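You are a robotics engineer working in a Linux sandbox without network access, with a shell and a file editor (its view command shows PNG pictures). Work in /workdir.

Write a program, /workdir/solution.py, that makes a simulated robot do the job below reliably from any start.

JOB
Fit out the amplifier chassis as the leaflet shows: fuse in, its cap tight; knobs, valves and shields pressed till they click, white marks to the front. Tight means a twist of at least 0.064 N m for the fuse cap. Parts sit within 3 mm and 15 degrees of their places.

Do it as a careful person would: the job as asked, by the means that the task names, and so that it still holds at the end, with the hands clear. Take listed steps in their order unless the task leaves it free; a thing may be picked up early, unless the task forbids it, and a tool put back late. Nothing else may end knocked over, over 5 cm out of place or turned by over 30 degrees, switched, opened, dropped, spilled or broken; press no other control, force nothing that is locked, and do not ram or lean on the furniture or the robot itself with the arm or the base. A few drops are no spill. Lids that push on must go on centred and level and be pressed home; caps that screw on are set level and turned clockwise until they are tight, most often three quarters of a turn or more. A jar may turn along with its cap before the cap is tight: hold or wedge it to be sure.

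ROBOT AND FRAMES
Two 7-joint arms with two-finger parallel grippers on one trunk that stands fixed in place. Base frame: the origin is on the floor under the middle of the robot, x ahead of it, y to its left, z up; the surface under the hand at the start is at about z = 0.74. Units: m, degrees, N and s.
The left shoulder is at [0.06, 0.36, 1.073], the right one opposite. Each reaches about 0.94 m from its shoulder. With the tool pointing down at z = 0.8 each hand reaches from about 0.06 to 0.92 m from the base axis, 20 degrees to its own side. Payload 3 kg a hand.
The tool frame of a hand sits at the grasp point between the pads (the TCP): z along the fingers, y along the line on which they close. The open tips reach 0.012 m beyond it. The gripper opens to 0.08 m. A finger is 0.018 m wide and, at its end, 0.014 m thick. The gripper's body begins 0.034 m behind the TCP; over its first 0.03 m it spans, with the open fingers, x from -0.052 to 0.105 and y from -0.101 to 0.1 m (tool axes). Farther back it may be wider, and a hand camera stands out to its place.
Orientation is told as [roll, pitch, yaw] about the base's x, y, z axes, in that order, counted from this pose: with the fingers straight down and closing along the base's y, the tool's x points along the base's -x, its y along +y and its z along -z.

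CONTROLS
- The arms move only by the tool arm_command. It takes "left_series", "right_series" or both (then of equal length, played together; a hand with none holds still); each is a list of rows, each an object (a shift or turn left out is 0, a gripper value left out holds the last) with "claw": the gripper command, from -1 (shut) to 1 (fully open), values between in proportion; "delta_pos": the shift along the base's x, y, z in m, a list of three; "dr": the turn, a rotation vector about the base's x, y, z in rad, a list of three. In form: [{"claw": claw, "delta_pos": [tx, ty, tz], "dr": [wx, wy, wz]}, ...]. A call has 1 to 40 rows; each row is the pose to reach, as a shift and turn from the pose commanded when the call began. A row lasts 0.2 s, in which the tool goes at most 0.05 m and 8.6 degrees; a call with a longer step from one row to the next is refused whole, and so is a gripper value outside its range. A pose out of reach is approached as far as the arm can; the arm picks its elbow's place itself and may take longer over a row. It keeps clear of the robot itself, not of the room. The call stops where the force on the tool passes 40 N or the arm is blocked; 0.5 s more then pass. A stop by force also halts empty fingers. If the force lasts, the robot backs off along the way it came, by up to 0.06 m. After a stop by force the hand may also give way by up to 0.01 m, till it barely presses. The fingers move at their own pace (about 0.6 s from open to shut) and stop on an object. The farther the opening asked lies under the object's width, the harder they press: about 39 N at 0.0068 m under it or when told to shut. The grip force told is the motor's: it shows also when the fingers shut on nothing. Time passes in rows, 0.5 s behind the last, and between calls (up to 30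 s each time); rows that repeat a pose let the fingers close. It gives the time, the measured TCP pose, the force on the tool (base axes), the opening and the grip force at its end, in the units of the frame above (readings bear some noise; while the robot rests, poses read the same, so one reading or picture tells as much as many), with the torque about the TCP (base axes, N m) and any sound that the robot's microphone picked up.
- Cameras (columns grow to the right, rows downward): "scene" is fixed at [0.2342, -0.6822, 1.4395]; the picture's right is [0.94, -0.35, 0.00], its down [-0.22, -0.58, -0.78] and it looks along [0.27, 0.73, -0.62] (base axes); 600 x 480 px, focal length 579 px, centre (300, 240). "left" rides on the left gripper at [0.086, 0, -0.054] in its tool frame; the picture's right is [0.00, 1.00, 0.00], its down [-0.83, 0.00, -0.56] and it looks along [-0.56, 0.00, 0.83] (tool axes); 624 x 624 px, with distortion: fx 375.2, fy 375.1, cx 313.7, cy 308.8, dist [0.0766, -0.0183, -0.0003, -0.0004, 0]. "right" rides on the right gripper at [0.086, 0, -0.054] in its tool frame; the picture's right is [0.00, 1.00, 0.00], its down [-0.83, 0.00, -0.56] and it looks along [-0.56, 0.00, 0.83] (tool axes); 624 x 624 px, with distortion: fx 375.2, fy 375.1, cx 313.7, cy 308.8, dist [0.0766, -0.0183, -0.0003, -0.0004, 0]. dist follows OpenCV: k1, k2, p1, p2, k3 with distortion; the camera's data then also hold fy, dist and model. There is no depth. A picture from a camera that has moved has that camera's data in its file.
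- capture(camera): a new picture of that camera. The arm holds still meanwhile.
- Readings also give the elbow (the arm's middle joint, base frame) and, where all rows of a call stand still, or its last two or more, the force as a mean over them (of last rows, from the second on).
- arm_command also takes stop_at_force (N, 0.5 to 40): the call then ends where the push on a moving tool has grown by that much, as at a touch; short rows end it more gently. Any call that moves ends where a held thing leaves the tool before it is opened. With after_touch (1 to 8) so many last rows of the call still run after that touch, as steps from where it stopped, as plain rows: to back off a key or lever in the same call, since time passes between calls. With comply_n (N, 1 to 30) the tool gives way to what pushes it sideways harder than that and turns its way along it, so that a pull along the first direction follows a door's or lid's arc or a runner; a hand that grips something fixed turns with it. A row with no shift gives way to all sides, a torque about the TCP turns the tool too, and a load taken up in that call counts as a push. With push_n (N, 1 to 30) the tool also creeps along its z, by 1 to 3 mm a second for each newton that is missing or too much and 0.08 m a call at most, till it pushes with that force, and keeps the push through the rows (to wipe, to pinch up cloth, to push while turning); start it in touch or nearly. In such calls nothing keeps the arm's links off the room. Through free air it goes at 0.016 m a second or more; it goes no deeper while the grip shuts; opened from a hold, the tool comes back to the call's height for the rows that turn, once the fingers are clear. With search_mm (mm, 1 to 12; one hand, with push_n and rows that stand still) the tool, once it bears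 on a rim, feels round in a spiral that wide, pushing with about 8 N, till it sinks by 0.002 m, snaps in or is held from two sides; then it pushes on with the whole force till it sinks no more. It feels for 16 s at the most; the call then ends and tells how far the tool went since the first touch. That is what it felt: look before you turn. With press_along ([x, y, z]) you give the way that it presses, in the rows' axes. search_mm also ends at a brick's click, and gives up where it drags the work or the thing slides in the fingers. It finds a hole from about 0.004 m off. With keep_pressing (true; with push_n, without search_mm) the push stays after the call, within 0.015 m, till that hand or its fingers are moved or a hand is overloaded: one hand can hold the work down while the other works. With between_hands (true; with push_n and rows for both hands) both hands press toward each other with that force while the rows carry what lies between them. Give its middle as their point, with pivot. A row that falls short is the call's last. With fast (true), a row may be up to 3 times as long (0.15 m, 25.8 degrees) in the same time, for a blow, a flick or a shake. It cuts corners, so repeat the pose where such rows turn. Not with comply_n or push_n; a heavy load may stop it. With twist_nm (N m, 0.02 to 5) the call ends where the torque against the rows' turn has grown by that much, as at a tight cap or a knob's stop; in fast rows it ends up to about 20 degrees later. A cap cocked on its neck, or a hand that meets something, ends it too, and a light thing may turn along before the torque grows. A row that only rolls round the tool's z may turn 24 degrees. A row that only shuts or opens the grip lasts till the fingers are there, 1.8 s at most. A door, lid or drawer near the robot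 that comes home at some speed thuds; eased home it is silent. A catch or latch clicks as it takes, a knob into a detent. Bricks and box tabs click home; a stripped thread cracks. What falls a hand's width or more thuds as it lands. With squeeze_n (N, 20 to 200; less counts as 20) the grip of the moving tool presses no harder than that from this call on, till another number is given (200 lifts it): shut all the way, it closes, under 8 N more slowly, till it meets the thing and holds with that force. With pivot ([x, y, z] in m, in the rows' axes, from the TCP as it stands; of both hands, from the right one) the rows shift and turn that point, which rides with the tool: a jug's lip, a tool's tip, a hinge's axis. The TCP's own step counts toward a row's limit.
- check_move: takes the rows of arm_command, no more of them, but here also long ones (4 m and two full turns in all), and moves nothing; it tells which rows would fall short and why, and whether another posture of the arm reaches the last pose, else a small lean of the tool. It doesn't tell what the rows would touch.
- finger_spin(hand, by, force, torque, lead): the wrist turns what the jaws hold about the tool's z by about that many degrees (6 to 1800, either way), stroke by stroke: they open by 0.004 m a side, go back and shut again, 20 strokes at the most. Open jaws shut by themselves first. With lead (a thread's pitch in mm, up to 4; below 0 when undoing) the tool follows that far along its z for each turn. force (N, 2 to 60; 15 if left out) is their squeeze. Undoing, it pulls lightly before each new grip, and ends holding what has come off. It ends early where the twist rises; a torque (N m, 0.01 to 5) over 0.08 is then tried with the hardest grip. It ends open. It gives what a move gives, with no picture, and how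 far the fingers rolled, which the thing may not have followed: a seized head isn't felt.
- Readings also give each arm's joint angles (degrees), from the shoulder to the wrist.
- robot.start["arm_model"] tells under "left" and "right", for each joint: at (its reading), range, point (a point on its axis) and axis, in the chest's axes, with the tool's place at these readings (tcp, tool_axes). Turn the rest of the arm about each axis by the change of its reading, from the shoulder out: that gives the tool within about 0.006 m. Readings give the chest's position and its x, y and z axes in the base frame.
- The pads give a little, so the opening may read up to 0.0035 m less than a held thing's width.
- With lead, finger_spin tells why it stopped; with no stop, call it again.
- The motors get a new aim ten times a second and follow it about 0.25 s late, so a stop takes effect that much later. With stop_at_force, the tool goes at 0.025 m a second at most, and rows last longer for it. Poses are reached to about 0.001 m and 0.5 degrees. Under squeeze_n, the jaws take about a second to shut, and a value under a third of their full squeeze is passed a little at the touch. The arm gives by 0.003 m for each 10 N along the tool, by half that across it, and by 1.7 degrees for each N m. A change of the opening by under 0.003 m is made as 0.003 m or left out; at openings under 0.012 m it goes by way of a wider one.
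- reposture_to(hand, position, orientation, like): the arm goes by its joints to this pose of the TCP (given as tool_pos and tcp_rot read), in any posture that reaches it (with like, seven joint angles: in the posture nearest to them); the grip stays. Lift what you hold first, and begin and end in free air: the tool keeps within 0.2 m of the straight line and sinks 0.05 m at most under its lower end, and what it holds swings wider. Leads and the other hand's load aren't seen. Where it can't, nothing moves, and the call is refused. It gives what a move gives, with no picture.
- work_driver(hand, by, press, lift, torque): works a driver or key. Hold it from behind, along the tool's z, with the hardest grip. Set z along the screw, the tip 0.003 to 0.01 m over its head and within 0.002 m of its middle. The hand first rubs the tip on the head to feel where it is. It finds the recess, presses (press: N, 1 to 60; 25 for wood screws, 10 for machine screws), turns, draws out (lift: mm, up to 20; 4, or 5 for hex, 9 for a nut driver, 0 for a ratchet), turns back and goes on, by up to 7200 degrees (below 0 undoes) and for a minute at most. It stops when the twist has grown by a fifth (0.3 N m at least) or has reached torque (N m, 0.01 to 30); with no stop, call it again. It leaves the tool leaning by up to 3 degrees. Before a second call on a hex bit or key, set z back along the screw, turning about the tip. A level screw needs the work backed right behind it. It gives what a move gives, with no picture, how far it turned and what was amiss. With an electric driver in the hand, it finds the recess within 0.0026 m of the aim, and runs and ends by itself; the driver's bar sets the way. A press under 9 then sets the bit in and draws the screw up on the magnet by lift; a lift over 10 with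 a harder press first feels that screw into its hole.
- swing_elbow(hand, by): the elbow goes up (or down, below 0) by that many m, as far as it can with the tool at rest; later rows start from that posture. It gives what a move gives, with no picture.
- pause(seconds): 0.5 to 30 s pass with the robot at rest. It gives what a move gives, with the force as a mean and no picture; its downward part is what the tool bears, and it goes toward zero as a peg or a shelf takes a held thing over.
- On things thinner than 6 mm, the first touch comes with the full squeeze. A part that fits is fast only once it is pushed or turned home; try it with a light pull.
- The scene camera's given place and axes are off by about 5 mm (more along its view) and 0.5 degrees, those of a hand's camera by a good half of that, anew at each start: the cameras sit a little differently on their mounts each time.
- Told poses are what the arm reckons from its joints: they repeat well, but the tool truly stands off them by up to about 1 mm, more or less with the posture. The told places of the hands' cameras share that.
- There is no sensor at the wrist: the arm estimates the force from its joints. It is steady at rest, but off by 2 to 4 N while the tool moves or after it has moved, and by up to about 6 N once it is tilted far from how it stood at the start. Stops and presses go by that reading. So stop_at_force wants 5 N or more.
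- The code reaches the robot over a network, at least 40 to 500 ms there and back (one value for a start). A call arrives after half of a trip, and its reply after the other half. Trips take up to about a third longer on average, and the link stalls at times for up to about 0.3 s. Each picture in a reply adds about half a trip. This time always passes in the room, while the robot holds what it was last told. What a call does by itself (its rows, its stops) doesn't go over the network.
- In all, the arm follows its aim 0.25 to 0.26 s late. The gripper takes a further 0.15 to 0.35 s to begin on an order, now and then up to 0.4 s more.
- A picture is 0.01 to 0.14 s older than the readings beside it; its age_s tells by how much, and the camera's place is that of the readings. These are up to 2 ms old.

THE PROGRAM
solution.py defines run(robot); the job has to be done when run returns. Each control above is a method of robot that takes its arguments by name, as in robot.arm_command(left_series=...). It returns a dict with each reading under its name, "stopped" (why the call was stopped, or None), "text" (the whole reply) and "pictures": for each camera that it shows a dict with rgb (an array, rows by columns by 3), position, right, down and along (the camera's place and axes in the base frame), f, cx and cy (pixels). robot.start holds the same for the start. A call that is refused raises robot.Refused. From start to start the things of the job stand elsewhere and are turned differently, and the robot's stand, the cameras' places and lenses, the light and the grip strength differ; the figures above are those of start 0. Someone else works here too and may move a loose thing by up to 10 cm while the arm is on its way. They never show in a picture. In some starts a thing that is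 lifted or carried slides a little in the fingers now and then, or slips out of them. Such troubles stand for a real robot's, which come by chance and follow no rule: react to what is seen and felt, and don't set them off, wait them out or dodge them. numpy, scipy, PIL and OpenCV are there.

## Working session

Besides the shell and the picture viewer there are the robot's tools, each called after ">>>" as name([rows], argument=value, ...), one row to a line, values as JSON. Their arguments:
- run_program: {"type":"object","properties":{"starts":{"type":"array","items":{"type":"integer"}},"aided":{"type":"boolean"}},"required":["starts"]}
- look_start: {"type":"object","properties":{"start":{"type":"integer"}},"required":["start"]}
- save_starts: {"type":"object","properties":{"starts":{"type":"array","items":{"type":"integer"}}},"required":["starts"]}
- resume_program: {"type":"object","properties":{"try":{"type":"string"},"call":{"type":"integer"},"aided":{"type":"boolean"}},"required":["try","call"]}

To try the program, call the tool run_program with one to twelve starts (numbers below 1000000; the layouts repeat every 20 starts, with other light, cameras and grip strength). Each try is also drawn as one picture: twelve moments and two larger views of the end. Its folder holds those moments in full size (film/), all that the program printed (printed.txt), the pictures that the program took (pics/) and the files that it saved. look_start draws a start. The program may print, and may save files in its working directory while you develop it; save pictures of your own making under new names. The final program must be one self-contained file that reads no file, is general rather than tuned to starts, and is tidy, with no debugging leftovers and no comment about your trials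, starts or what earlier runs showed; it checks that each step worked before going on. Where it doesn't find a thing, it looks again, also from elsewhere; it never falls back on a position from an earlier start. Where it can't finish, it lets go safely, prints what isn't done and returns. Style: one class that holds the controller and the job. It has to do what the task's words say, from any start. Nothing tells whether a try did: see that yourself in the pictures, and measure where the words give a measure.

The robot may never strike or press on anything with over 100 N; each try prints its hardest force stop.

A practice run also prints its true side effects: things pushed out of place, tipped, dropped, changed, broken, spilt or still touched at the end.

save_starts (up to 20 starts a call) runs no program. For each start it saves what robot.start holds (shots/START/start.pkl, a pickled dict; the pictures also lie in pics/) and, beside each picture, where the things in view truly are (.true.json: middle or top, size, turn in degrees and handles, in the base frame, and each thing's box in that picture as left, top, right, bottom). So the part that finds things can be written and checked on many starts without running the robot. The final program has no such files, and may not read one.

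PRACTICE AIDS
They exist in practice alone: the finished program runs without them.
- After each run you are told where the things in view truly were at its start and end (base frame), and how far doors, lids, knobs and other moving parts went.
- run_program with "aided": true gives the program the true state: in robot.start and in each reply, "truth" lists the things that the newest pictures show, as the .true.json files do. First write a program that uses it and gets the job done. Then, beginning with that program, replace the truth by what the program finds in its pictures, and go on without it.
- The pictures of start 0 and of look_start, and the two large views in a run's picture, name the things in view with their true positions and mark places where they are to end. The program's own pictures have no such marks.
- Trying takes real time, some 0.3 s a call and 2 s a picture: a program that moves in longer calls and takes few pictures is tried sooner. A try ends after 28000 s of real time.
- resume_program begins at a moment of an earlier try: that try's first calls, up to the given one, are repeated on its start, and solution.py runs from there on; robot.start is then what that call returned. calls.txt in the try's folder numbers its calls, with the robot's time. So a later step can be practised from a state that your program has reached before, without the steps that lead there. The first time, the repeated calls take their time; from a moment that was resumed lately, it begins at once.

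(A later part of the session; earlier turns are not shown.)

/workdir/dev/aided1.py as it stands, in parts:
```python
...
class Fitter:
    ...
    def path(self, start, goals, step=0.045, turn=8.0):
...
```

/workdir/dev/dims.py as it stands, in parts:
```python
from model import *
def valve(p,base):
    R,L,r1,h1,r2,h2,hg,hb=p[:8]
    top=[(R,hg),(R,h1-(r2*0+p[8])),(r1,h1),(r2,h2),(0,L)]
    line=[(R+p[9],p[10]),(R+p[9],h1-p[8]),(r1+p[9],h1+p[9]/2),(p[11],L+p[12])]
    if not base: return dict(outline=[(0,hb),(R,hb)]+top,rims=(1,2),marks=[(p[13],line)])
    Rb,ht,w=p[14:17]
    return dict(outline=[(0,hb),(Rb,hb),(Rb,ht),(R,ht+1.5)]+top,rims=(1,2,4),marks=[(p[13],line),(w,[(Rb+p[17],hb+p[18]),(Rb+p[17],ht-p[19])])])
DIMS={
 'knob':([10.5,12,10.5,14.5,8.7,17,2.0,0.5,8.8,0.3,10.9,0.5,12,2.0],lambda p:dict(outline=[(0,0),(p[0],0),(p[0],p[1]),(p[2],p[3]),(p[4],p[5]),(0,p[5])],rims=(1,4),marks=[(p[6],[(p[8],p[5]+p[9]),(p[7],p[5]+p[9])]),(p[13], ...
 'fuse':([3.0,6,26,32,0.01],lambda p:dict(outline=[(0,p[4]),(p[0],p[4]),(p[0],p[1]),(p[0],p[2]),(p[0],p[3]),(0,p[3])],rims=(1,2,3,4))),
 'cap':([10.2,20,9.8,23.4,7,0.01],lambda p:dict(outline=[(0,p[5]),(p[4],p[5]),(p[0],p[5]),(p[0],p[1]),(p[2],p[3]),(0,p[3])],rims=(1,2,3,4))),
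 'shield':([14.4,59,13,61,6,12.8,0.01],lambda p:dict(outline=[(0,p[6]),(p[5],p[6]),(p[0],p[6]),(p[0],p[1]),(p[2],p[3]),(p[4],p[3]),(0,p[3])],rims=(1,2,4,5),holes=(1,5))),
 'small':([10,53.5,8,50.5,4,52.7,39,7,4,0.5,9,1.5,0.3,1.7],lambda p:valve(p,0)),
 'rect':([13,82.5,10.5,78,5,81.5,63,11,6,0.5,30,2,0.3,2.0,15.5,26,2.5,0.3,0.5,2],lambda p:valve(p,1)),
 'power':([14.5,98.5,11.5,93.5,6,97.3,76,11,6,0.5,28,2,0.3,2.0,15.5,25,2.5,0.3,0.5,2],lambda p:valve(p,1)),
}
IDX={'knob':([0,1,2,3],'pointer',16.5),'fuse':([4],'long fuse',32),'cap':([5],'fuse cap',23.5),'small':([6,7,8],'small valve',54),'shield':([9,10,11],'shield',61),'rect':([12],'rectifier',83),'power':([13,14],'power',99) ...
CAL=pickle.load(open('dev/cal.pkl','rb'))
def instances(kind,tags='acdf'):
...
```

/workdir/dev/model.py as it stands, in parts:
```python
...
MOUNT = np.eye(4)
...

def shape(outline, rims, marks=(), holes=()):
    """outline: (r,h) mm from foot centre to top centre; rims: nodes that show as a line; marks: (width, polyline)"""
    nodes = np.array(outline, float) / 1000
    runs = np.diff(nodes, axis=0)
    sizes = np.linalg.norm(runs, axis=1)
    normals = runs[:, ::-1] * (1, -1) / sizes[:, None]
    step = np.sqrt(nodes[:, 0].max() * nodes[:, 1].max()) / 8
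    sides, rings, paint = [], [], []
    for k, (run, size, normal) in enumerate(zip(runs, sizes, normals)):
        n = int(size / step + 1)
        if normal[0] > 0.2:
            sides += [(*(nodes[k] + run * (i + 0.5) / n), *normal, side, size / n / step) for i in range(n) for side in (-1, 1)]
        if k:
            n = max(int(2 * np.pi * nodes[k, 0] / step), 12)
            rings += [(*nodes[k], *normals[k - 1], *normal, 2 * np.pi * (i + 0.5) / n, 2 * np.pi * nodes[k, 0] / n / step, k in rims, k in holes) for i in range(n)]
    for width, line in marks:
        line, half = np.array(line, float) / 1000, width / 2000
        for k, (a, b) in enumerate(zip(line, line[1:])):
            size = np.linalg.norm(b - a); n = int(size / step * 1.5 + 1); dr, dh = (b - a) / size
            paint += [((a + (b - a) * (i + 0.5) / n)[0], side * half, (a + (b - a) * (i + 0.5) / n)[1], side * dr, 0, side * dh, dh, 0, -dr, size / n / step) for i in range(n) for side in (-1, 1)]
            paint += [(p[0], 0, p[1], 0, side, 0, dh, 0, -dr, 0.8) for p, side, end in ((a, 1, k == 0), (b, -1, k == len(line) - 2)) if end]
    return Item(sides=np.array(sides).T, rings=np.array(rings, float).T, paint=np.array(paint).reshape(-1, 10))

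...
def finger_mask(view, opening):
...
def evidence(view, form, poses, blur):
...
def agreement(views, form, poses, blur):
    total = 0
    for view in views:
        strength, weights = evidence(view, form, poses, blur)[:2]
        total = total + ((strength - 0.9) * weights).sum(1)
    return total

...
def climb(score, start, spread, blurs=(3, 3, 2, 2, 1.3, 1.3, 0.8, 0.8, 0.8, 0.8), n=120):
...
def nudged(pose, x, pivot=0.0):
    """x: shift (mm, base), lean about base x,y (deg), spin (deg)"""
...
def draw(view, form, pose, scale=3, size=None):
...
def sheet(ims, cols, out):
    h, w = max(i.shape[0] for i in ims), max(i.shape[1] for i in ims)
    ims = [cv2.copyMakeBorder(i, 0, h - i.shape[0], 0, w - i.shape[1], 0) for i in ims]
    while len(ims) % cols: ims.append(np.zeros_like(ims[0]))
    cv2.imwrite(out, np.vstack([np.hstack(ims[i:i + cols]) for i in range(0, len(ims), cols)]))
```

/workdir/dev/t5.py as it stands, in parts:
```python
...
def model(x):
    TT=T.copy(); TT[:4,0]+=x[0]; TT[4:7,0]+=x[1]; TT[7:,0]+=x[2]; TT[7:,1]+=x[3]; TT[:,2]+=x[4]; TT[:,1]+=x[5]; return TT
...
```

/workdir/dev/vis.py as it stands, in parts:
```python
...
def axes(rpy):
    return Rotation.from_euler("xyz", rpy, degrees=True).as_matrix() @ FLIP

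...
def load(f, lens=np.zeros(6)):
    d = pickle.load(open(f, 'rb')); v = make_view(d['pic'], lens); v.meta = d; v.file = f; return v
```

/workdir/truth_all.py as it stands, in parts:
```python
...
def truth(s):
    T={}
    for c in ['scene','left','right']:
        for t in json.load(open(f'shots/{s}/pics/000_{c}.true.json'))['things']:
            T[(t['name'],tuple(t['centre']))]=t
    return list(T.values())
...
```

View /tmp/a.png

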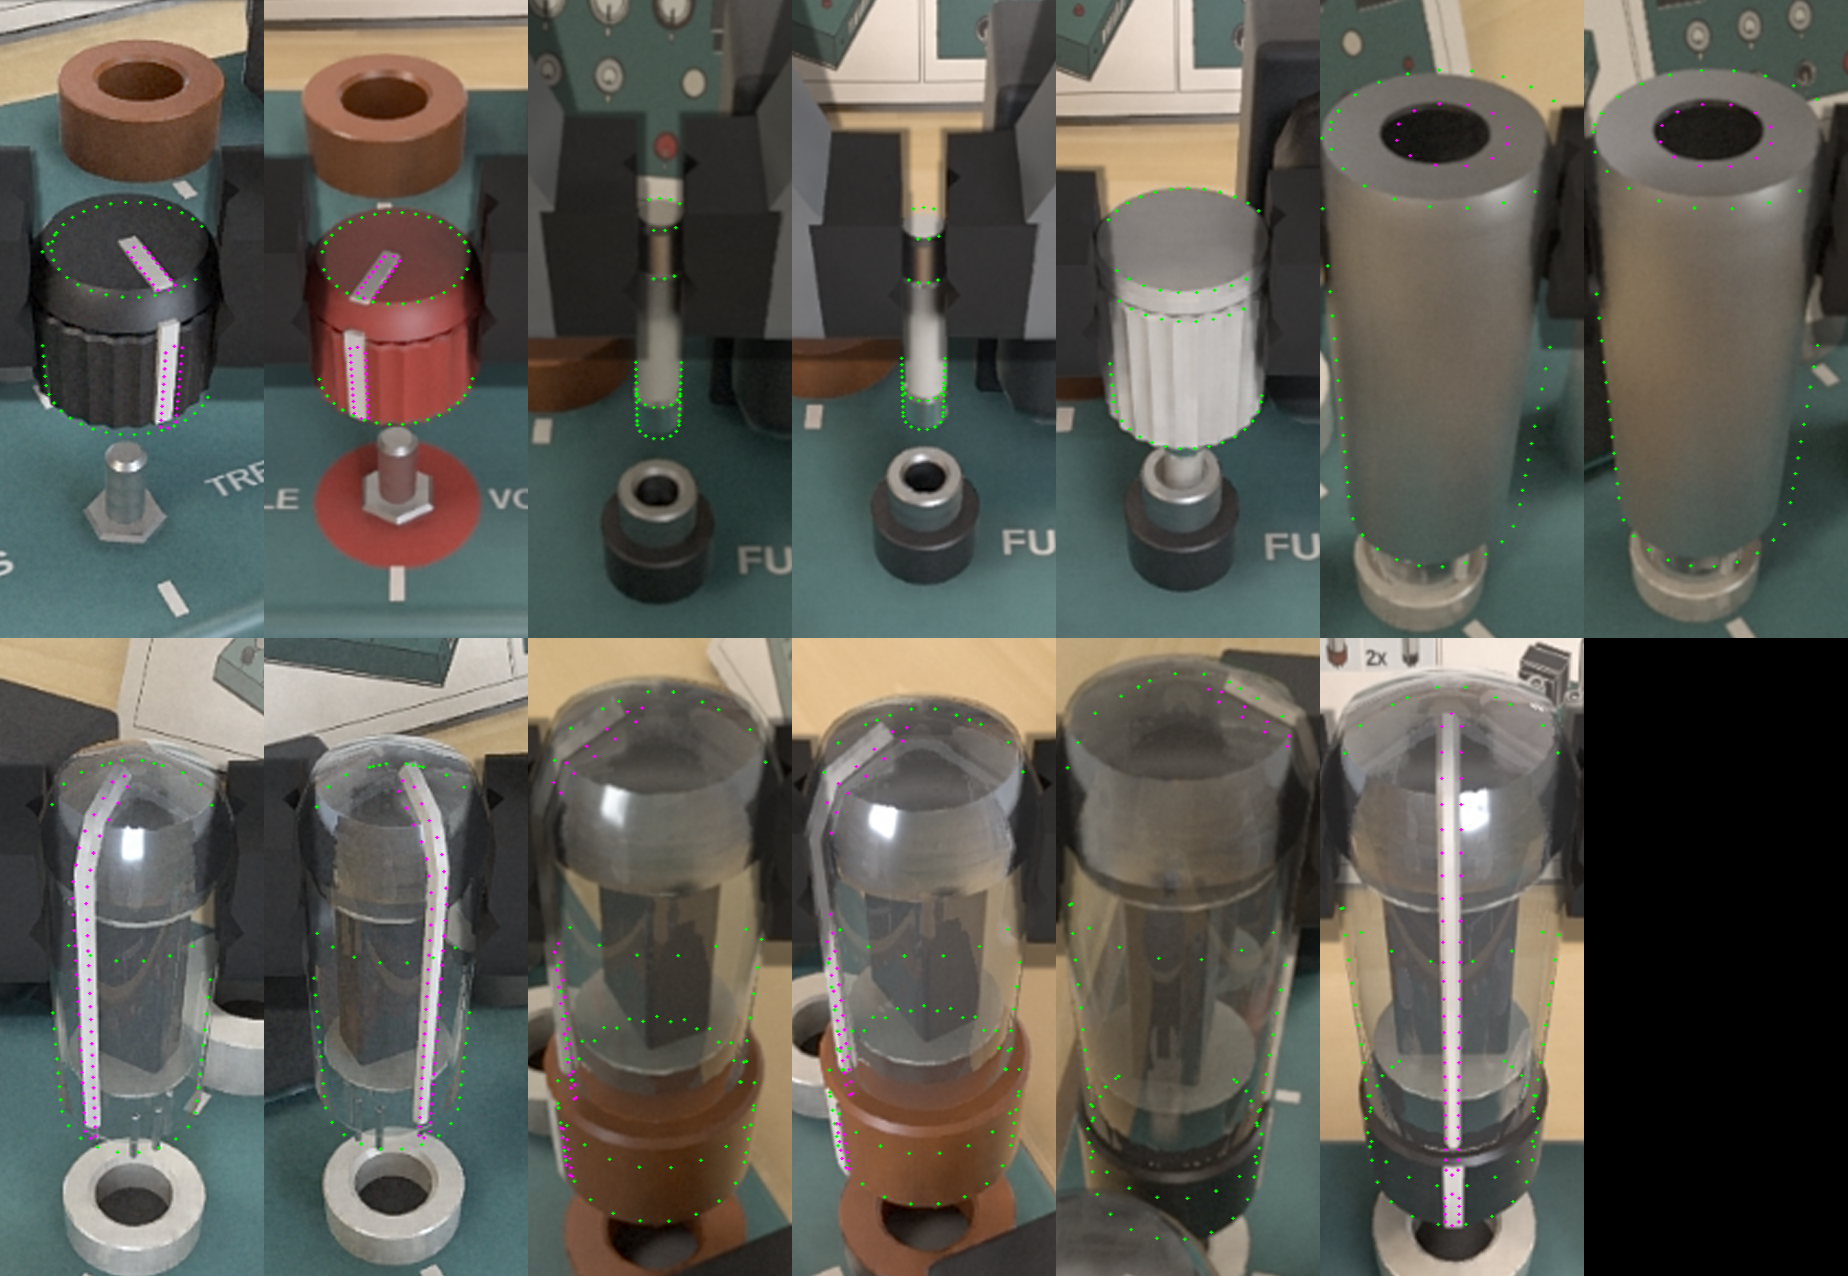

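```bash
cd /workdir && cat > dev/v3.py <<'EOF'
import sys; sys.path.insert(0,'dev')
from dims import *
for r in sorted(glob.glob('runs/012*'))[:3]:
  for h in ('left','right'):
    M=[]
    for f in glob.glob(r+'/*.pkl'):
        v=load(f)
        if v.meta['hand']!=h: continue
        R=axes(v.meta['pose'][3:]); M.append(np.r_[(v.place-v.meta['pose'][:3])@R*1000,Rotation.from_matrix(MOUNT[:3,:3].T@R.T@v.axes).as_rotvec(degrees=True)])
    print(r,h,np.mean(M,0),np.std(M,0))
EOF
python3 dev/v3.py
python3 - <<'EOF'
s=open('/workdir/dev/model.py').read()
s=s.replace('def shape(outline, rims, marks=(), holes=()):','def shape(outline, rims, marks=(), holes=(), disc=None):')
s=s.replace('    for width, line in marks:','    if disc:\n        rings += [(disc[0] / 1000, disc[1] / 1000, 1, 0, 1, 0, a, disc[0] / 1000 * 0.3 / step, 1, 0) for a in np.arange(-1.35, 1.4, 0.3)]\n    for width, line in marks:')
open('/workdir/dev/model.py','w').write(s)
s=open('/workdir/dev/dims.py').read()
a=s.index('def valve'); b=s.index('IDX=')
s=s[:a]+'''def valve(p,base):
    R,L,r1,h1,r2,h2,hg,hb,h0,rs,hs,rs1,hs1,rs2,hs2,w,rd,hd,hs0=p[:19]
    top=[(R,hg),(R,h0),(r1,h1),(r2,h2),(0,L)]
    line=[(rs,hs),(rs,hs0),(rs1,hs1),(rs2,hs2)]
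    if not base: return dict(outline=[(0,hb),(R,hb)]+top,rims=(1,2),marks=[(w,line)],disc=(rd,hd))
    Rb,ht,w2,rm,m0,m1=p[19:]
    return dict(outline=[(0,hb),(Rb,hb),(Rb,ht),(R,ht+1)]+top,rims=(1,2,4),marks=[(w,line),(w2,[(rm,m0),(rm,m1)])],disc=(rd,hd))
DIMS={
 'knob':([10.5,13,10.5,14,8.9,17,2.0,0.5,8.8,0.3,10.9,0.5,13,2.0],lambda p:dict(outline=[(0,0),(p[0],0),(p[0],p[1]),(p[2],p[3]),(p[4],p[5]),(0,p[5])],rims=(1,2,4),marks=[(p[6],[(p[8],p[5]+p[9]),(p[7],p[5]+p[9])]),(p[13],[(p[10],p[11]),(p[10],p[12])])])),
 'fuse':([3.0,6,26,32,0.01],lambda p:dict(outline=[(0,p[4]),(p[0],p[4]),(p[0],p[1]),(p[0],p[2]),(p[0],p[3]),(0,p[3])],rims=(1,2,3,4))),
 'cap':([10.2,20,9.8,23.4,7,0.01],lambda p:dict(outline=[(0,p[5]),(p[4],p[5]),(p[0],p[5]),(p[0],p[1]),(p[2],p[3]),(0,p[3])],rims=(1,2,3,4))),
 'shield':([14.2,58,12.5,61,5.8,12.8,0.01],lambda p:dict(outline=[(0,p[6]),(p[5],p[6]),(p[0],p[6]),(p[0],p[1]),(p[2],p[3]),(p[4],p[3]),(0,p[3])],rims=(1,2,4,5),holes=(1,5))),
 'small':([10,54,8.7,51.5,5,53.5,43,7,47,10.5,10,8.7,52,1.5,54,1.5,8.5,17,47],lambda p:valve(p,0)),
 'rect':([13,83,11.3,80,6,82.5,69,11,74,13.5,33,11.3,80.5,2,83,1.8,11,42,74,15.5,31,2.5,15.8,11.5,28],lambda p:valve(p,1)),
 'power':([14.5,99,12.5,95.5,7,98.3,82,11,88,15,30,12.5,96,2,99,1.8,12.5,40,88,15.5,27,2.5,15.8,11.5,24],lambda p:valve(p,1)),
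}
'''+s[b:]
open('/workdir/dev/dims.py','w').write(s)
EOF
cat > dev/v4.py <<'EOF'
import sys; sys.path.insert(0,'dev')
from dims import *
cv2.setNumThreads(1)
for k in sys.argv[1:]:
    I=instances(k); I=I[::max(1,len(I)//36)]
    p=np.array(DIMS[k][0],float); mk=DIMS[k][1]
    X=[np.zeros(6) for _ in I]; sig=np.array([.7,.7,.5,.7,.7,2])
    for it,blur in enumerate((2,1.3,1.3,0.8,0.8,0.8)):
        f=shape(**mk(p))
        for i,(v,P) in enumerate(I):
            X[i]=climb(lambda x,b:agreement([v],f,nudged(P,x),b)-((x/sig)**2).sum(1)*2,X[i],sig*(1 if it==0 else .4),(blur*1.3,blur,blur,blur,blur),n=60)[0]
        m=np.mean(X,0)
        Ps=[nudged(P,x) for (v,P),x in zip(I,X)]
        def sc(q):
            f=shape(**mk(q)); t=0
            for (v,_),P in zip(I,Ps):
                s,w=evidence(v,f,P,blur)[:2]; t+=(s*w).sum()/w.sum()
            return t/len(I)
        for j in range(len(p)):
            ds=np.array([0,-.25,.25,-.6,.6,-1.2,1.2,-2.4,2.4][:9 if it<2 else 5])*(1 if it<4 else .4)
            vals=[]
            for d in ds:
                q=p.copy(); q[j]+=d
                try: vals.append(sc(q)-0.004*((q[j]-DIMS[k][0][j]))**2*.2)
                except Exception: vals.append(-9)
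            p[j]+=ds[np.nanargmax(vals)]
        print(k,it,round(sc(p),3),m,np.std(X,0),flush=True)
    print(k,np.round(p,2).tolist()); pickle.dump(p,open(f'dev/dim_{k}.pkl','wb'))
    f=shape(**mk(p)); sheet([draw(v,f,nudged(P,x)[0],2.2,(120,290 if k not in('knob','cap','fuse') else 140)) for (v,P),x in list(zip(I,X))[:14]],7,f'/tmp/dim_{k}.png')
EOF
export OMP_NUM_THREADS=1 OPENBLAS_NUM_THREADS=1; (python3 dev/v4.py knob cap small rect > /tmp/o1 2>&1 &  python3 dev/v4.py fuse shield power > /tmp/o2 2>&1; wait); grep -v ' [1234] ' /tmp/o1 /tmp/o2
```

```text
runs/012_start101 left [ 86.82  -0.67 -54.1    0.15  -0.     0.04] [0.43 0.27 0.19 0.04 0.03 0.04]
runs/012_start101 right [ 86.16   0.63 -54.99   0.13   0.01   0.07] [0.46 0.2  0.18 0.04 0.05 0.03]
runs/012_start102 left [ 86.86   0.58 -54.03   0.12   0.01  -0.06] [0.22 0.25 0.14 0.03 0.03 0.04]
runs/012_start102 right [ 85.64   0.08 -54.95   0.13   0.02  -0.06] [0.2  0.37 0.17 0.03 0.03 0.04]
runs/012_start103 left [ 85.75   0.54 -54.02   0.19   0.03  -0.03] [0.37 0.27 0.29 0.04 0.04 0.04]
runs/012_start103 right [ 86.22  -0.61 -54.63   0.16   0.08   0.01] [0.36 0.29 0.28 0.07 0.05 0.04]
/tmp/o1:knob 0 2.2 [ 0.22 -0.04  0.17 -0.01  0.08 -0.02] [0.39 0.42 0.27 0.14 0.14 0.41]
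/tmp/o1:knob 5 2.095 [ 0.31 -0.05  0.14 -0.    0.08 -0.07] [0.49 0.48 0.27 0.16 0.19 0.46]
/tmp/o1:knob [10.85, 13.6, 10.75, 14.0, 9.15, 17.0, 2.25, 0.15, 9.9, 0.3, 10.9, 0.25, 14.2, 2.35]
/tmp/o1:cap 0 2.39 [ 0.25 -0.1   0.17 -0.02  0.15  0.02] [0.28 0.2  0.16 0.09 0.16 0.18]
/tmp/o1:cap 5 2.264 [ 0.24 -0.06  0.2  -0.04  0.19 -0.04] [0.36 0.28 0.21 0.24 0.21 0.1 ]
/tmp/o1:cap [10.55, 21.45, 9.8, 23.5, 7.0, 0.26]
/tmp/o1:small 0 2.289 [-0.03 -0.16 -0.02  0.11  0.04  0.37] [0.37 0.49 0.13 0.25 0.2  0.65]
/tmp/o1:small 5 2.161 [-0.01 -0.16 -0.01  0.03  0.14  0.5 ] [0.46 0.52 0.19 0.25 0.2  0.89]
/tmp/o1:small [10.0, 54.0, 8.85, 51.5, 5.85, 53.5, 42.6, 8.1, 47.96, 10.6, 10.2, 8.8, 52.0, 2.95, 54.75, 2.35, 6.35, 17.95, 47.35]
/tmp/o1:rect 0 1.798 [-0.15 -0.11  0.02 -0.06 -0.02  0.93] [0.34 0.32 0.13 0.23 0.35 0.68]
/tmp/o1:rect 5 1.716 [-0.07 -0.15  0.05 -0.04  0.1   1.42] [0.58 0.41 0.16 0.24 0.17 0.53]
/tmp/o1:rect [15.3, 83.0, 10.7, 80.0, 5.75, 82.35, 68.75, 10.3, 71.6, 13.95, 36.45, 11.15, 80.65, 3.9, 83.35, 3.25, 11.6, 42.0, 74.75, 15.75, 30.65, 4.06, 16.55, 11.4, 29.1]
/tmp/o2:fuse 0 1.657 [ 0.03 -0.01  0.01  0.    0.01 -0.02] [0.43 0.5  0.11 0.23 0.12 0.18]
/tmp/o2:fuse 5 1.524 [ 0.07  0.05  0.05 -0.03 -0.   -0.06] [0.39 0.45 0.15 0.22 0.14 0.08]
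/tmp/o2:fuse [2.75, 6.0, 25.75, 31.75, 5.29]
/tmp/o2:shield 0 1.8 [ 0.25 -0.06 -0.05  0.05  0.21  0.01] [0.3  0.41 0.18 0.3  0.24 0.18]
/tmp/o2:shield 5 1.67 [ 0.19 -0.11  0.08 -0.03  0.13  0.02] [0.46 0.62 0.2  0.28 0.19 0.08]
/tmp/o2:shield [13.5, 57.84, 12.0, 61.0, 5.9, 12.8, -0.24]
/tmp/o2:power 0 2.107 [ 0.04 -0.13 -0.01 -0.1   0.07  0.  ] [0.28 0.3  0.15 0.23 0.3  0.71]
/tmp/o2:power 5 2.009 [ 0.2  -0.2   0.04 -0.11  0.24 -0.27] [0.51 0.4  0.16 0.22 0.33 0.7 ]
/tmp/o2:power [15.0, 99.0, 12.4, 95.5, 7.1, 98.3, 83.7, 8.85, 88.94, 15.0, 34.65, 12.6, 95.65, 4.05, 99.25, 2.4, 10.55, 41.09, 88.75, 15.0, 28.94, 3.35, 16.05, 10.55, 25.8]
```

```bash
cd /workdir && cat > dev/v5.py <<'EOF'
import sys,re; sys.path.insert(0,'dev')
from dims import *
for r in sorted(glob.glob('runs/012*')):
  aims=np.array([eval(m) for m in re.findall(r'aim (\[.*?\])',open(r+'/printed.txt').read())])
  for h in ('left','right'):
    M=[]
    for f in sorted(glob.glob(r+'/*[ad].pkl')):
        v=load(f)
        if v.meta['hand']!=h: continue
        p=v.meta['pose']; a=aims[np.argmin(np.linalg.norm((aims-p)*[1,1,1,.001,.001,.001],axis=1))]
        finger_mask(v,.02); R=axes(p[3:])
        M.append(np.r_[(p[:3]-a[:3])*1000,(v.tool[:3,3]-a[:3])*1000,(v.tool[:3,3]-p[:3])*1000,(v.tool[:3,3]-p[:3])@R*1000])
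    M=np.array(M); print(r[-3:],h[0],len(M),'std',M.std(0),'mean',M.mean(0)[6:9])
    if r[-3:]=='102' and h=='right': print(M)
EOF
python3 dev/v5.py; python3 -c "
import sys; sys.path.insert(0,'dev')
import cv2,numpy as np
a=[cv2.imread(f'/tmp/dim_{k}.png') for k in ('small','rect','power')]
cv2.imwrite('/tmp/a.png',np.vstack([i[:638] for i in a]))"
```

```text
101 l 22 std [0.46 0.3  0.44 0.43 0.28 0.38 0.27 0.17 0.17 0.46 0.29 0.17] mean [-0.64 -0.77 -0.6 ]
101 r 6 std [0.39 0.34 0.46 0.34 0.37 0.26 0.21 0.2  0.23 0.42 0.2  0.23] mean [-0.3   0.69  0.4 ]
102 l 8 std [0.19 0.55 0.37 0.24 0.56 0.37 0.17 0.15 0.1  0.25 0.33 0.1 ] mean [-0.57  0.73 -0.55]
102 r 18 std [0.46 0.43 0.38 0.5  0.39 0.28 0.18 0.13 0.2  0.23 0.34 0.2 ] mean [0.6  0.41 0.27]
[[ 0.8  -0.4  -0.1   1.35  0.04  0.25  0.55  0.44  0.35 -0.31  0.65 -0.3 ]
 [-0.1   0.2   0.1   0.41  0.55  0.14  0.51  0.35  0.04 -0.23 -0.58  0.  ]
 [ 0.4   0.6  -0.1   1.21  0.82  0.39  0.81  0.22  0.49 -0.68  0.48 -0.49]
 [ 0.4   0.1  -0.1   1.49  0.48  0.23  1.09  0.38  0.33 -1.14  0.18 -0.33]
 [-0.7   1.2  -0.3  -0.1   1.54  0.15  0.6   0.34  0.45 -0.65  0.23 -0.45]
 [ 0.2   0.2   0.9   0.63  0.52  0.8   0.43  0.32 -0.1  -0.43  0.32  0.11]
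 [-0.2  -0.4  -0.3   0.43  0.09  0.07  0.63  0.49  0.37 -0.8  -0.03 -0.37]
 [ 0.6  -0.4  -0.3   1.27  0.19  0.05  0.67  0.59  0.35 -0.67  0.59 -0.35]
 [-0.6  -0.1  -0.1   0.16  0.29  0.09  0.76  0.39  0.19 -0.86 -0.04 -0.19]
 [ 0.    0.    0.    0.52  0.37  0.08  0.52  0.37  0.08 -0.52  0.36 -0.08]
 [-0.4   0.2   0.9   0.15  0.74  0.88  0.55  0.54 -0.02 -0.69 -0.34  0.03]
 [ 0.   -0.5   0.2   0.53  0.11  0.38  0.53  0.61  0.18 -0.76 -0.29 -0.18]
 [-0.7   0.8   0.7  -0.24  1.16  0.93  0.46  0.36  0.23 -0.58  0.08 -0.23]
 [-0.6   0.1  -0.1   0.2   0.67  0.42  0.8   0.57  0.52 -0.86 -0.49 -0.51]
 [ 0.1   0.   -0.2   0.34  0.17  0.49  0.24  0.17  0.69 -0.23  0.17 -0.69]
 [-0.2  -0.1   0.1   0.47  0.17  0.42  0.67  0.27  0.32 -0.67  0.26 -0.32]
 [ 0.6   0.    0.4   1.1   0.62  0.64  0.5   0.62  0.24 -0.79 -0.13 -0.23]
 [ 0.4   0.4   0.4   0.9   0.73  0.58  0.5   0.33  0.18 -0.59 -0.07 -0.18]]
103 l 22 std [0.45 0.61 0.48 0.42 0.52 0.39 0.22 0.28 0.31 0.43 0.28 0.31] mean [ 0.52  0.65 -0.82]
103 r 6 std [0.48 0.39 0.28 0.26 0.24 0.19 0.29 0.21 0.31 0.44 0.16 0.31] mean [ 0.3  -0.54 -0.05]
104 l 14 std [0.53 0.37 0.39 0.48 0.38 0.41 0.29 0.22 0.22 0.31 0.39 0.26] mean [ 0.35  0.67 -0.7 ]
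104 r 14 std [0.41 0.48 0.39 0.34 0.46 0.5  0.2  0.15 0.22 0.24 0.2  0.22] mean [ 0.48 -0.27  0.09]
109 l 14 std [0.33 0.42 0.51 0.38 0.44 0.47 0.17 0.16 0.39 0.2  0.21 0.39] mean [-0.26 -0.49 -0.4 ]
109 r 14 std [0.4  0.42 0.37 0.35 0.55 0.42 0.23 0.27 0.22 0.38 0.38 0.22] mean [-0.26  0.46  0.03]
116 l 18 std [0.42 0.41 0.45 0.48 0.39 0.47 0.39 0.26 0.33 0.41 0.31 0.33] mean [ 0.94 -0.48 -0.74]
116 r 8 std [0.48 0.23 0.35 0.44 0.37 0.27 0.14 0.24 0.19 0.15 0.41 0.19] mean [-0.26 -0.64  0.43]
```

View /tmp/a.png

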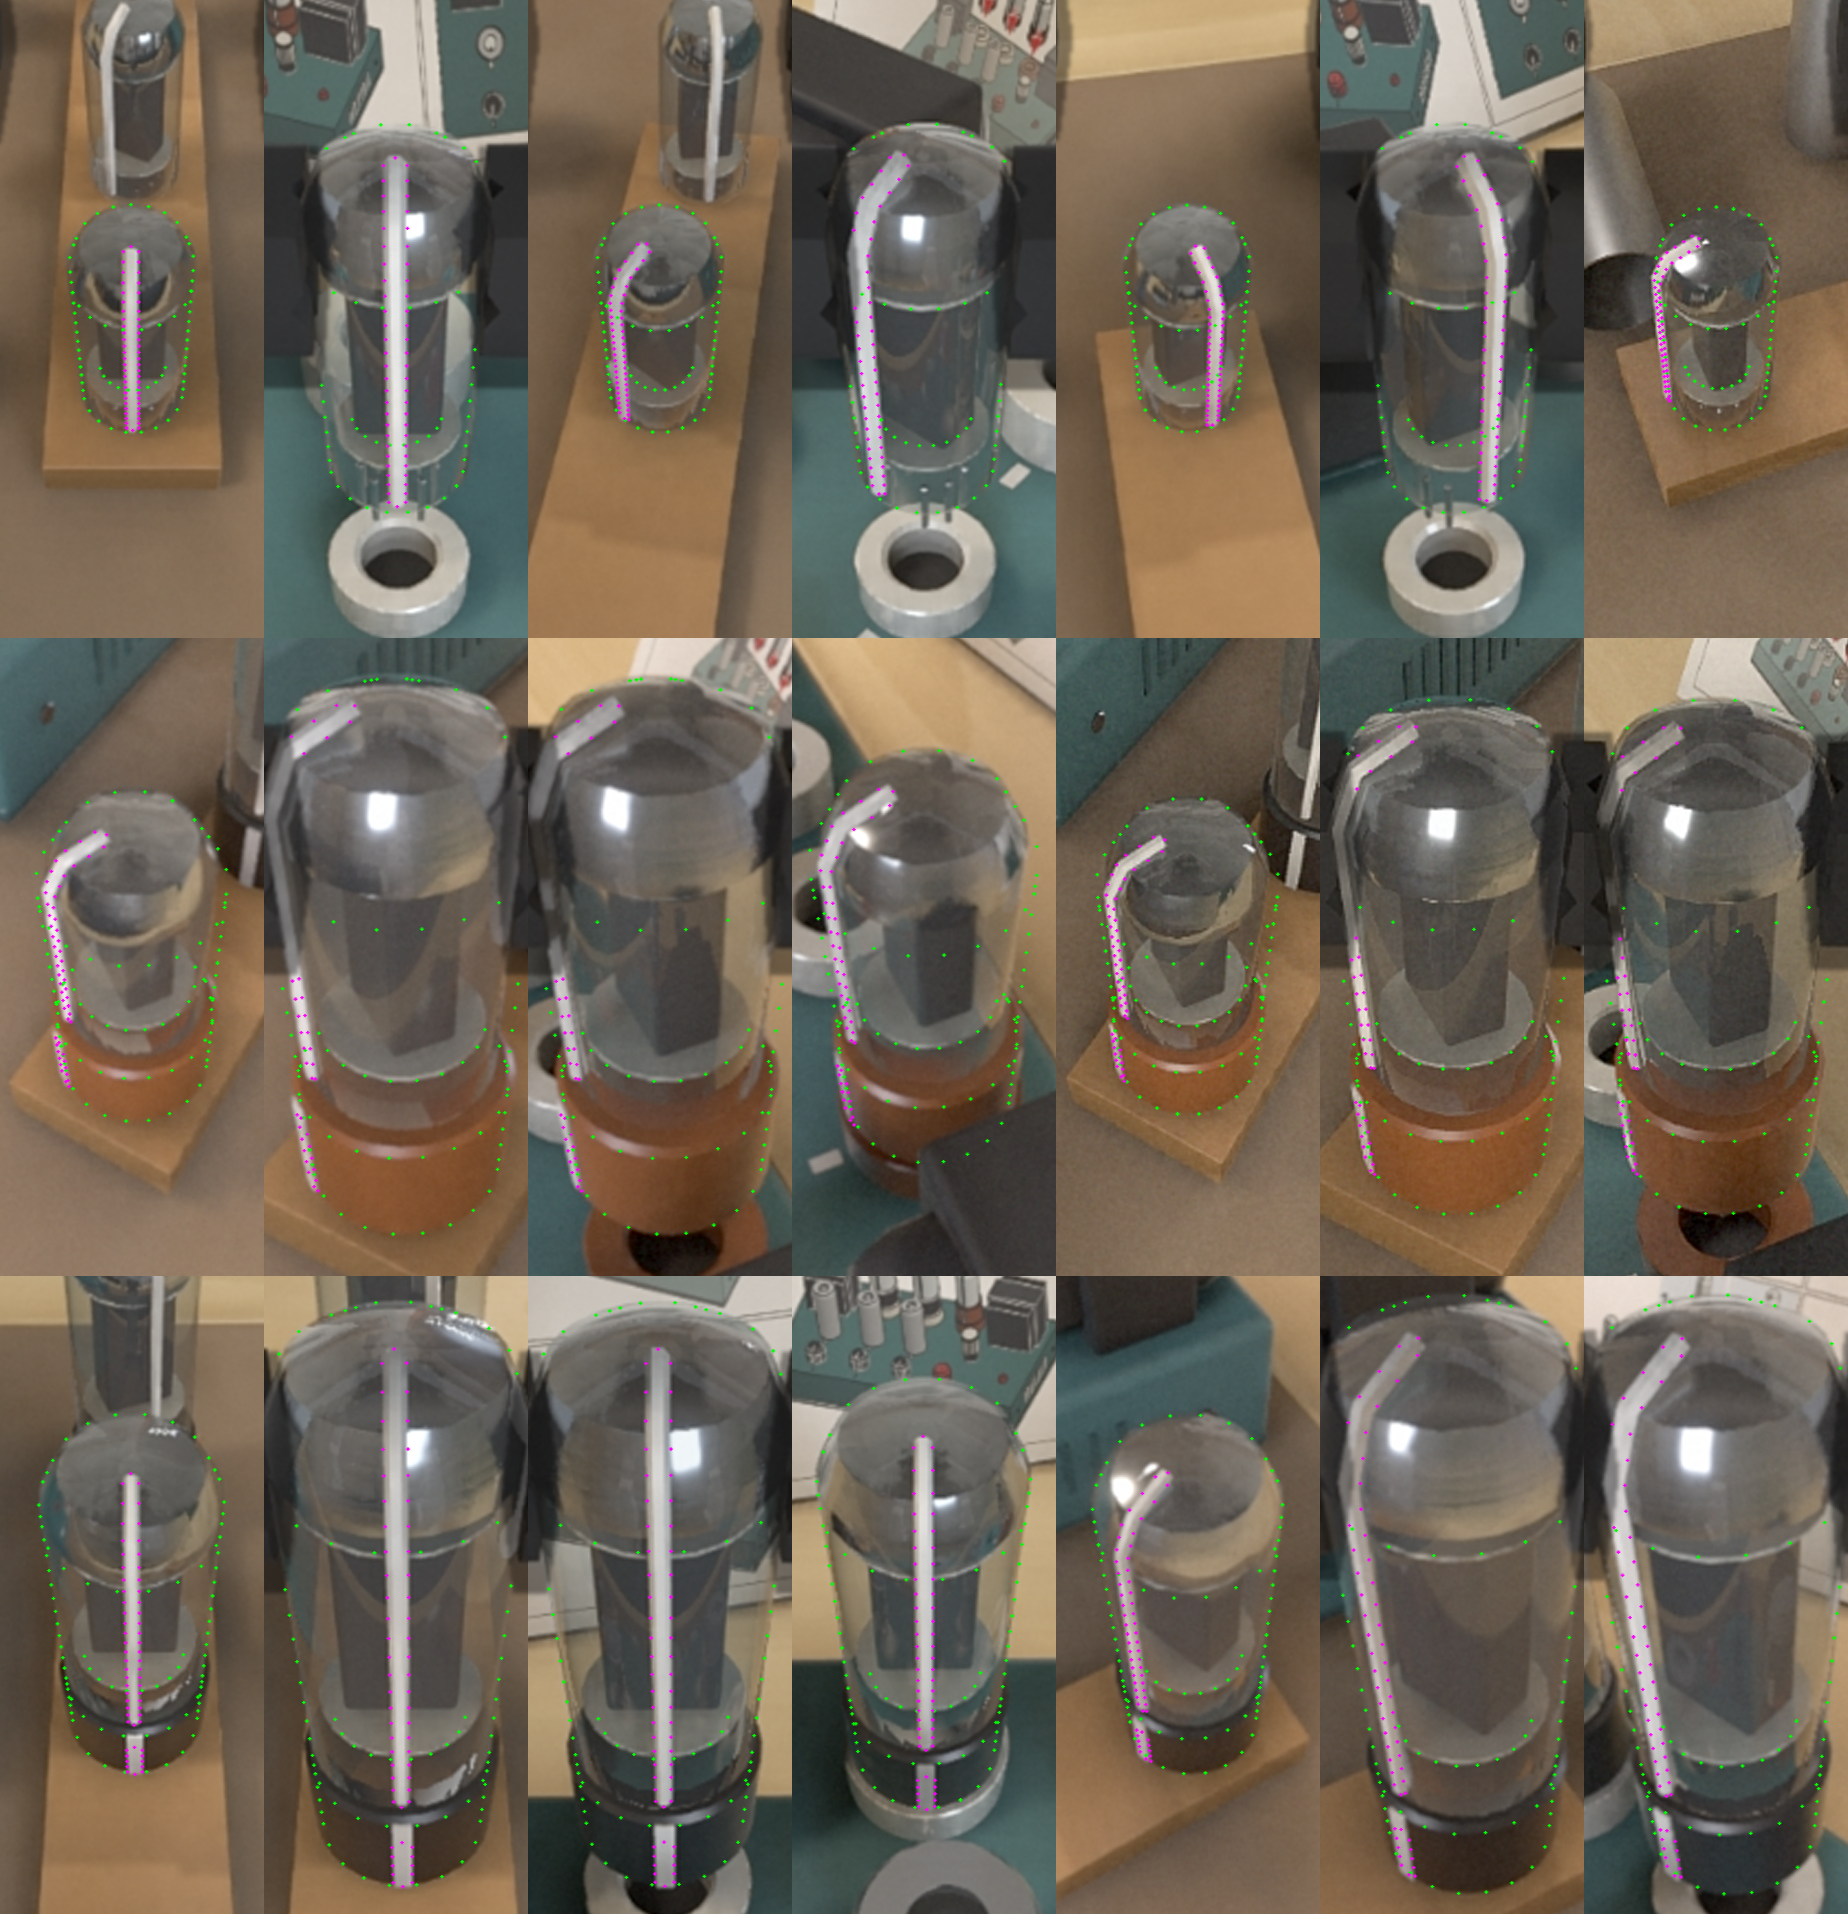

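```bash
cd /workdir && python3 - <<'EOF'
import sys; sys.path.insert(0,'.')
from truth_all import truth
print({t['name']:t['size'] for t in truth(12)})
s=open('/workdir/dev/model.py').read()
s=s.replace('holes=(), disc=None):','holes=(), discs=()):').replace('    if disc:\n','    for disc in discs:\n')
open('/workdir/dev/model.py','w').write(s)
s=open('/workdir/dev/dims.py').read()
a=s.index('def valve'); b=s.index('IDX=')
s=s[:a]+'''def valve(p,base):
    R,L,r1,h1,r2,h2,hg,hb,h0,rs,hs,rs1,hs1,rs2,hs2,w,rd,hd,hs0=p[:19]
    top=[(R,h0),(r1,h1),(r2,h2),(0,L)]
    line=[(rs,hs),(rs,hs0),(rs1,hs1),(rs2,hs2)]
    if not base: return dict(outline=[(0,hb),(R,hb)]+top,rims=(1,),marks=[(w,line)],discs=[(rd,hd),(rd,hg)])
    Rb,ht,w2,rm,m0,m1=p[19:]
    return dict(outline=[(0,hb),(Rb,hb),(Rb,ht),(R,ht+1.5)]+top,rims=(1,2),marks=[(w,line),(w2,[(rm,m0),(rm,m1)])],discs=[(rd,hd),(rd,hg)])
DIMS={
 'knob':([10.7,13.6,10.7,14,9.1,17,2.25,0.15,9.9,0.3,10.9,0.25,14.2,2.35],lambda p:dict(outline=[(0,0),(p[0],0),(p[0],p[1]),(p[4],p[5]),(0,p[5])],rims=(1,2,3),marks=[(p[6],[(p[8],p[5]+p[9]),(p[7],p[5]+p[9])]),(p[13],[(p[10],p[11]),(p[10],p[12])])])),
 'fuse':([2.9,5.8,26,31.8,0.01],lambda p:dict(outline=[(0,0),(p[0],0),(p[0],p[1]),(p[0],p[2]),(p[0],p[3]),(0,p[3])],rims=(1,2,3,4))),
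 'cap':([10.4,21,9.8,23.5,7,0.2],lambda p:dict(outline=[(0,p[5]),(7,p[5]),(p[0],p[5]),(p[0],p[1]),(p[2],p[3]),(0,p[3])],rims=(1,2,3,4))),
 'shield':([13.6,58,12,61,5.9,12.8,0.01],lambda p:dict(outline=[(0,p[6]),(12.6,p[6]),(p[0],p[6]),(p[0],p[1]),(p[2],p[3]),(p[4],p[3]),(0,p[3])],rims=(1,2,4,5),holes=(1,5))),
 'small':([10,54,8.85,51.5,5.85,53.5,42,8,48,10.6,10.2,8.8,52,2.95,54.7,2.3,8.5,16.5,47.3],lambda p:valve(p,0)),
 'rect':([13.1,83,11.2,80,6,82.4,68,10.5,74,13.7,36.4,11.2,80.5,3.7,83.3,2.5,11.3,42,74.7,15.6,33.5,3.3,16.3,11.4,29.1],lambda p:valve(p,1)),
 'power':([14.7,99,12.4,95.5,7.1,98.3,82,10,89,15.1,34.6,12.6,95.7,4,99.3,2.4,12.6,42,88.7,15.5,32,3.3,16.1,10.8,26],lambda p:valve(p,1)),
}
'''+s[b:]
open('/workdir/dev/dims.py','w').write(s)
s=open('/workdir/dev/v4.py').read()
s=s.replace('[:9 if it<2 else 5]','[:7 if it<2 else 5]').replace('**2*.2','**2*1.5')
open('/workdir/dev/v4.py','w').write(s)
EOF
export OMP_NUM_THREADS=1 OPENBLAS_NUM_THREADS=1; (python3 dev/v4.py knob cap small rect > /tmp/o1 2>&1 &  python3 dev/v4.py fuse shield power > /tmp/o2 2>&1; wait); grep -hv ' [01234] ' /tmp/o1 /tmp/o2;  python3 -c "
import cv2,numpy as np
a=[cv2.imread(f'/tmp/dim_{k}.png')[:h] for k,h in (('knob',308),('small',638),('rect',638),('shield',638))]
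a[1][:,1056:]=cv2.imread('/tmp/dim_power.png')[:638,:792]
cv2.imwrite('/tmp/a.png',cv2.resize(np.vstack(a),None,fx=.8,fy=.8,interpolation=cv2.INTER_AREA))"
```

```text
{'long fuse': [0.006, 0.006, 0.032], 'black pointer knob': [0.022, 0.021, 0.017], 'red pointer knob': [0.022, 0.021, 0.017], 'small valve': [0.021, 0.021, 0.054], 'valve shield': [0.029, 0.029, 0.061], 'power valve': [0.033, 0.031, 0.099], 'rectifier valve': [0.033, 0.031, 0.083], 'fuse cap': [0.021, 0.021, 0.024], 'amplifier chassis': [0.32, 0.16, 0.114]}
knob 5 2.094 [ 0.27 -0.05  0.17  0.01  0.05 -0.05] [0.48 0.48 0.27 0.16 0.19 0.47]
knob [10.8, 13.5, 10.7, 14.0, 9.1, 17.0, 2.25, 0.15, 9.9, 0.3, 11.0, 0.35, 14.3, 2.35]
cap 5 2.257 [ 0.19 -0.06  0.16 -0.03  0.16 -0.01] [0.35 0.29 0.23 0.23 0.2  0.16]
cap [10.5, 21.5, 9.8, 23.6, 7.0, 0.3]
small 5 2.209 [-0.07 -0.21 -0.05  0.01  0.08  0.41] [0.5  0.58 0.2  0.25 0.21 0.79]
small [10.25, 53.5, 9.1, 51.5, 5.75, 53.5, 41.4, 8.5, 48.0, 10.6, 10.25, 8.8, 52.0, 2.85, 54.7, 2.4, 8.75, 15.65, 47.3]
rect 5 1.825 [-0.37 -0.1  -0.07 -0.06  0.32  1.73] [0.59 0.42 0.19 0.28 0.18 0.5 ]
rect [14.2, 83.0, 10.95, 80.0, 5.85, 82.4, 69.45, 9.45, 73.66, 13.8, 36.65, 11.4, 80.5, 3.9, 83.45, 3.1, 11.55, 42.1, 74.7, 14.9, 32.5, 3.65, 16.3, 11.5, 29.2]
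fuse 5 1.411 [ 0.02  0.07  0.05 -0.03  0.   -0.03] [0.41 0.45 0.14 0.21 0.13 0.11]
fuse [2.65, 5.8, 25.75, 31.8, 0.01]
shield 5 1.669 [ 0.1  -0.09  0.11 -0.01  0.16 -0.01] [0.46 0.63 0.2  0.27 0.19 0.11]
shield [13.45, 58.0, 12.0, 61.0, 5.9, 12.8, -0.14]
power 5 2.035 [ 0.27 -0.19  0.03 -0.14  0.22 -0.33] [0.49 0.38 0.17 0.24 0.31 0.59]
power [15.2, 99.0, 12.4, 95.35, 7.2, 98.3, 81.25, 9.4, 89.35, 15.1, 34.85, 12.7, 95.5, 4.1, 99.3, 2.4, 12.0, 43.2, 88.9, 15.25, 32.75, 3.4, 16.1, 10.65, 26.25]
```

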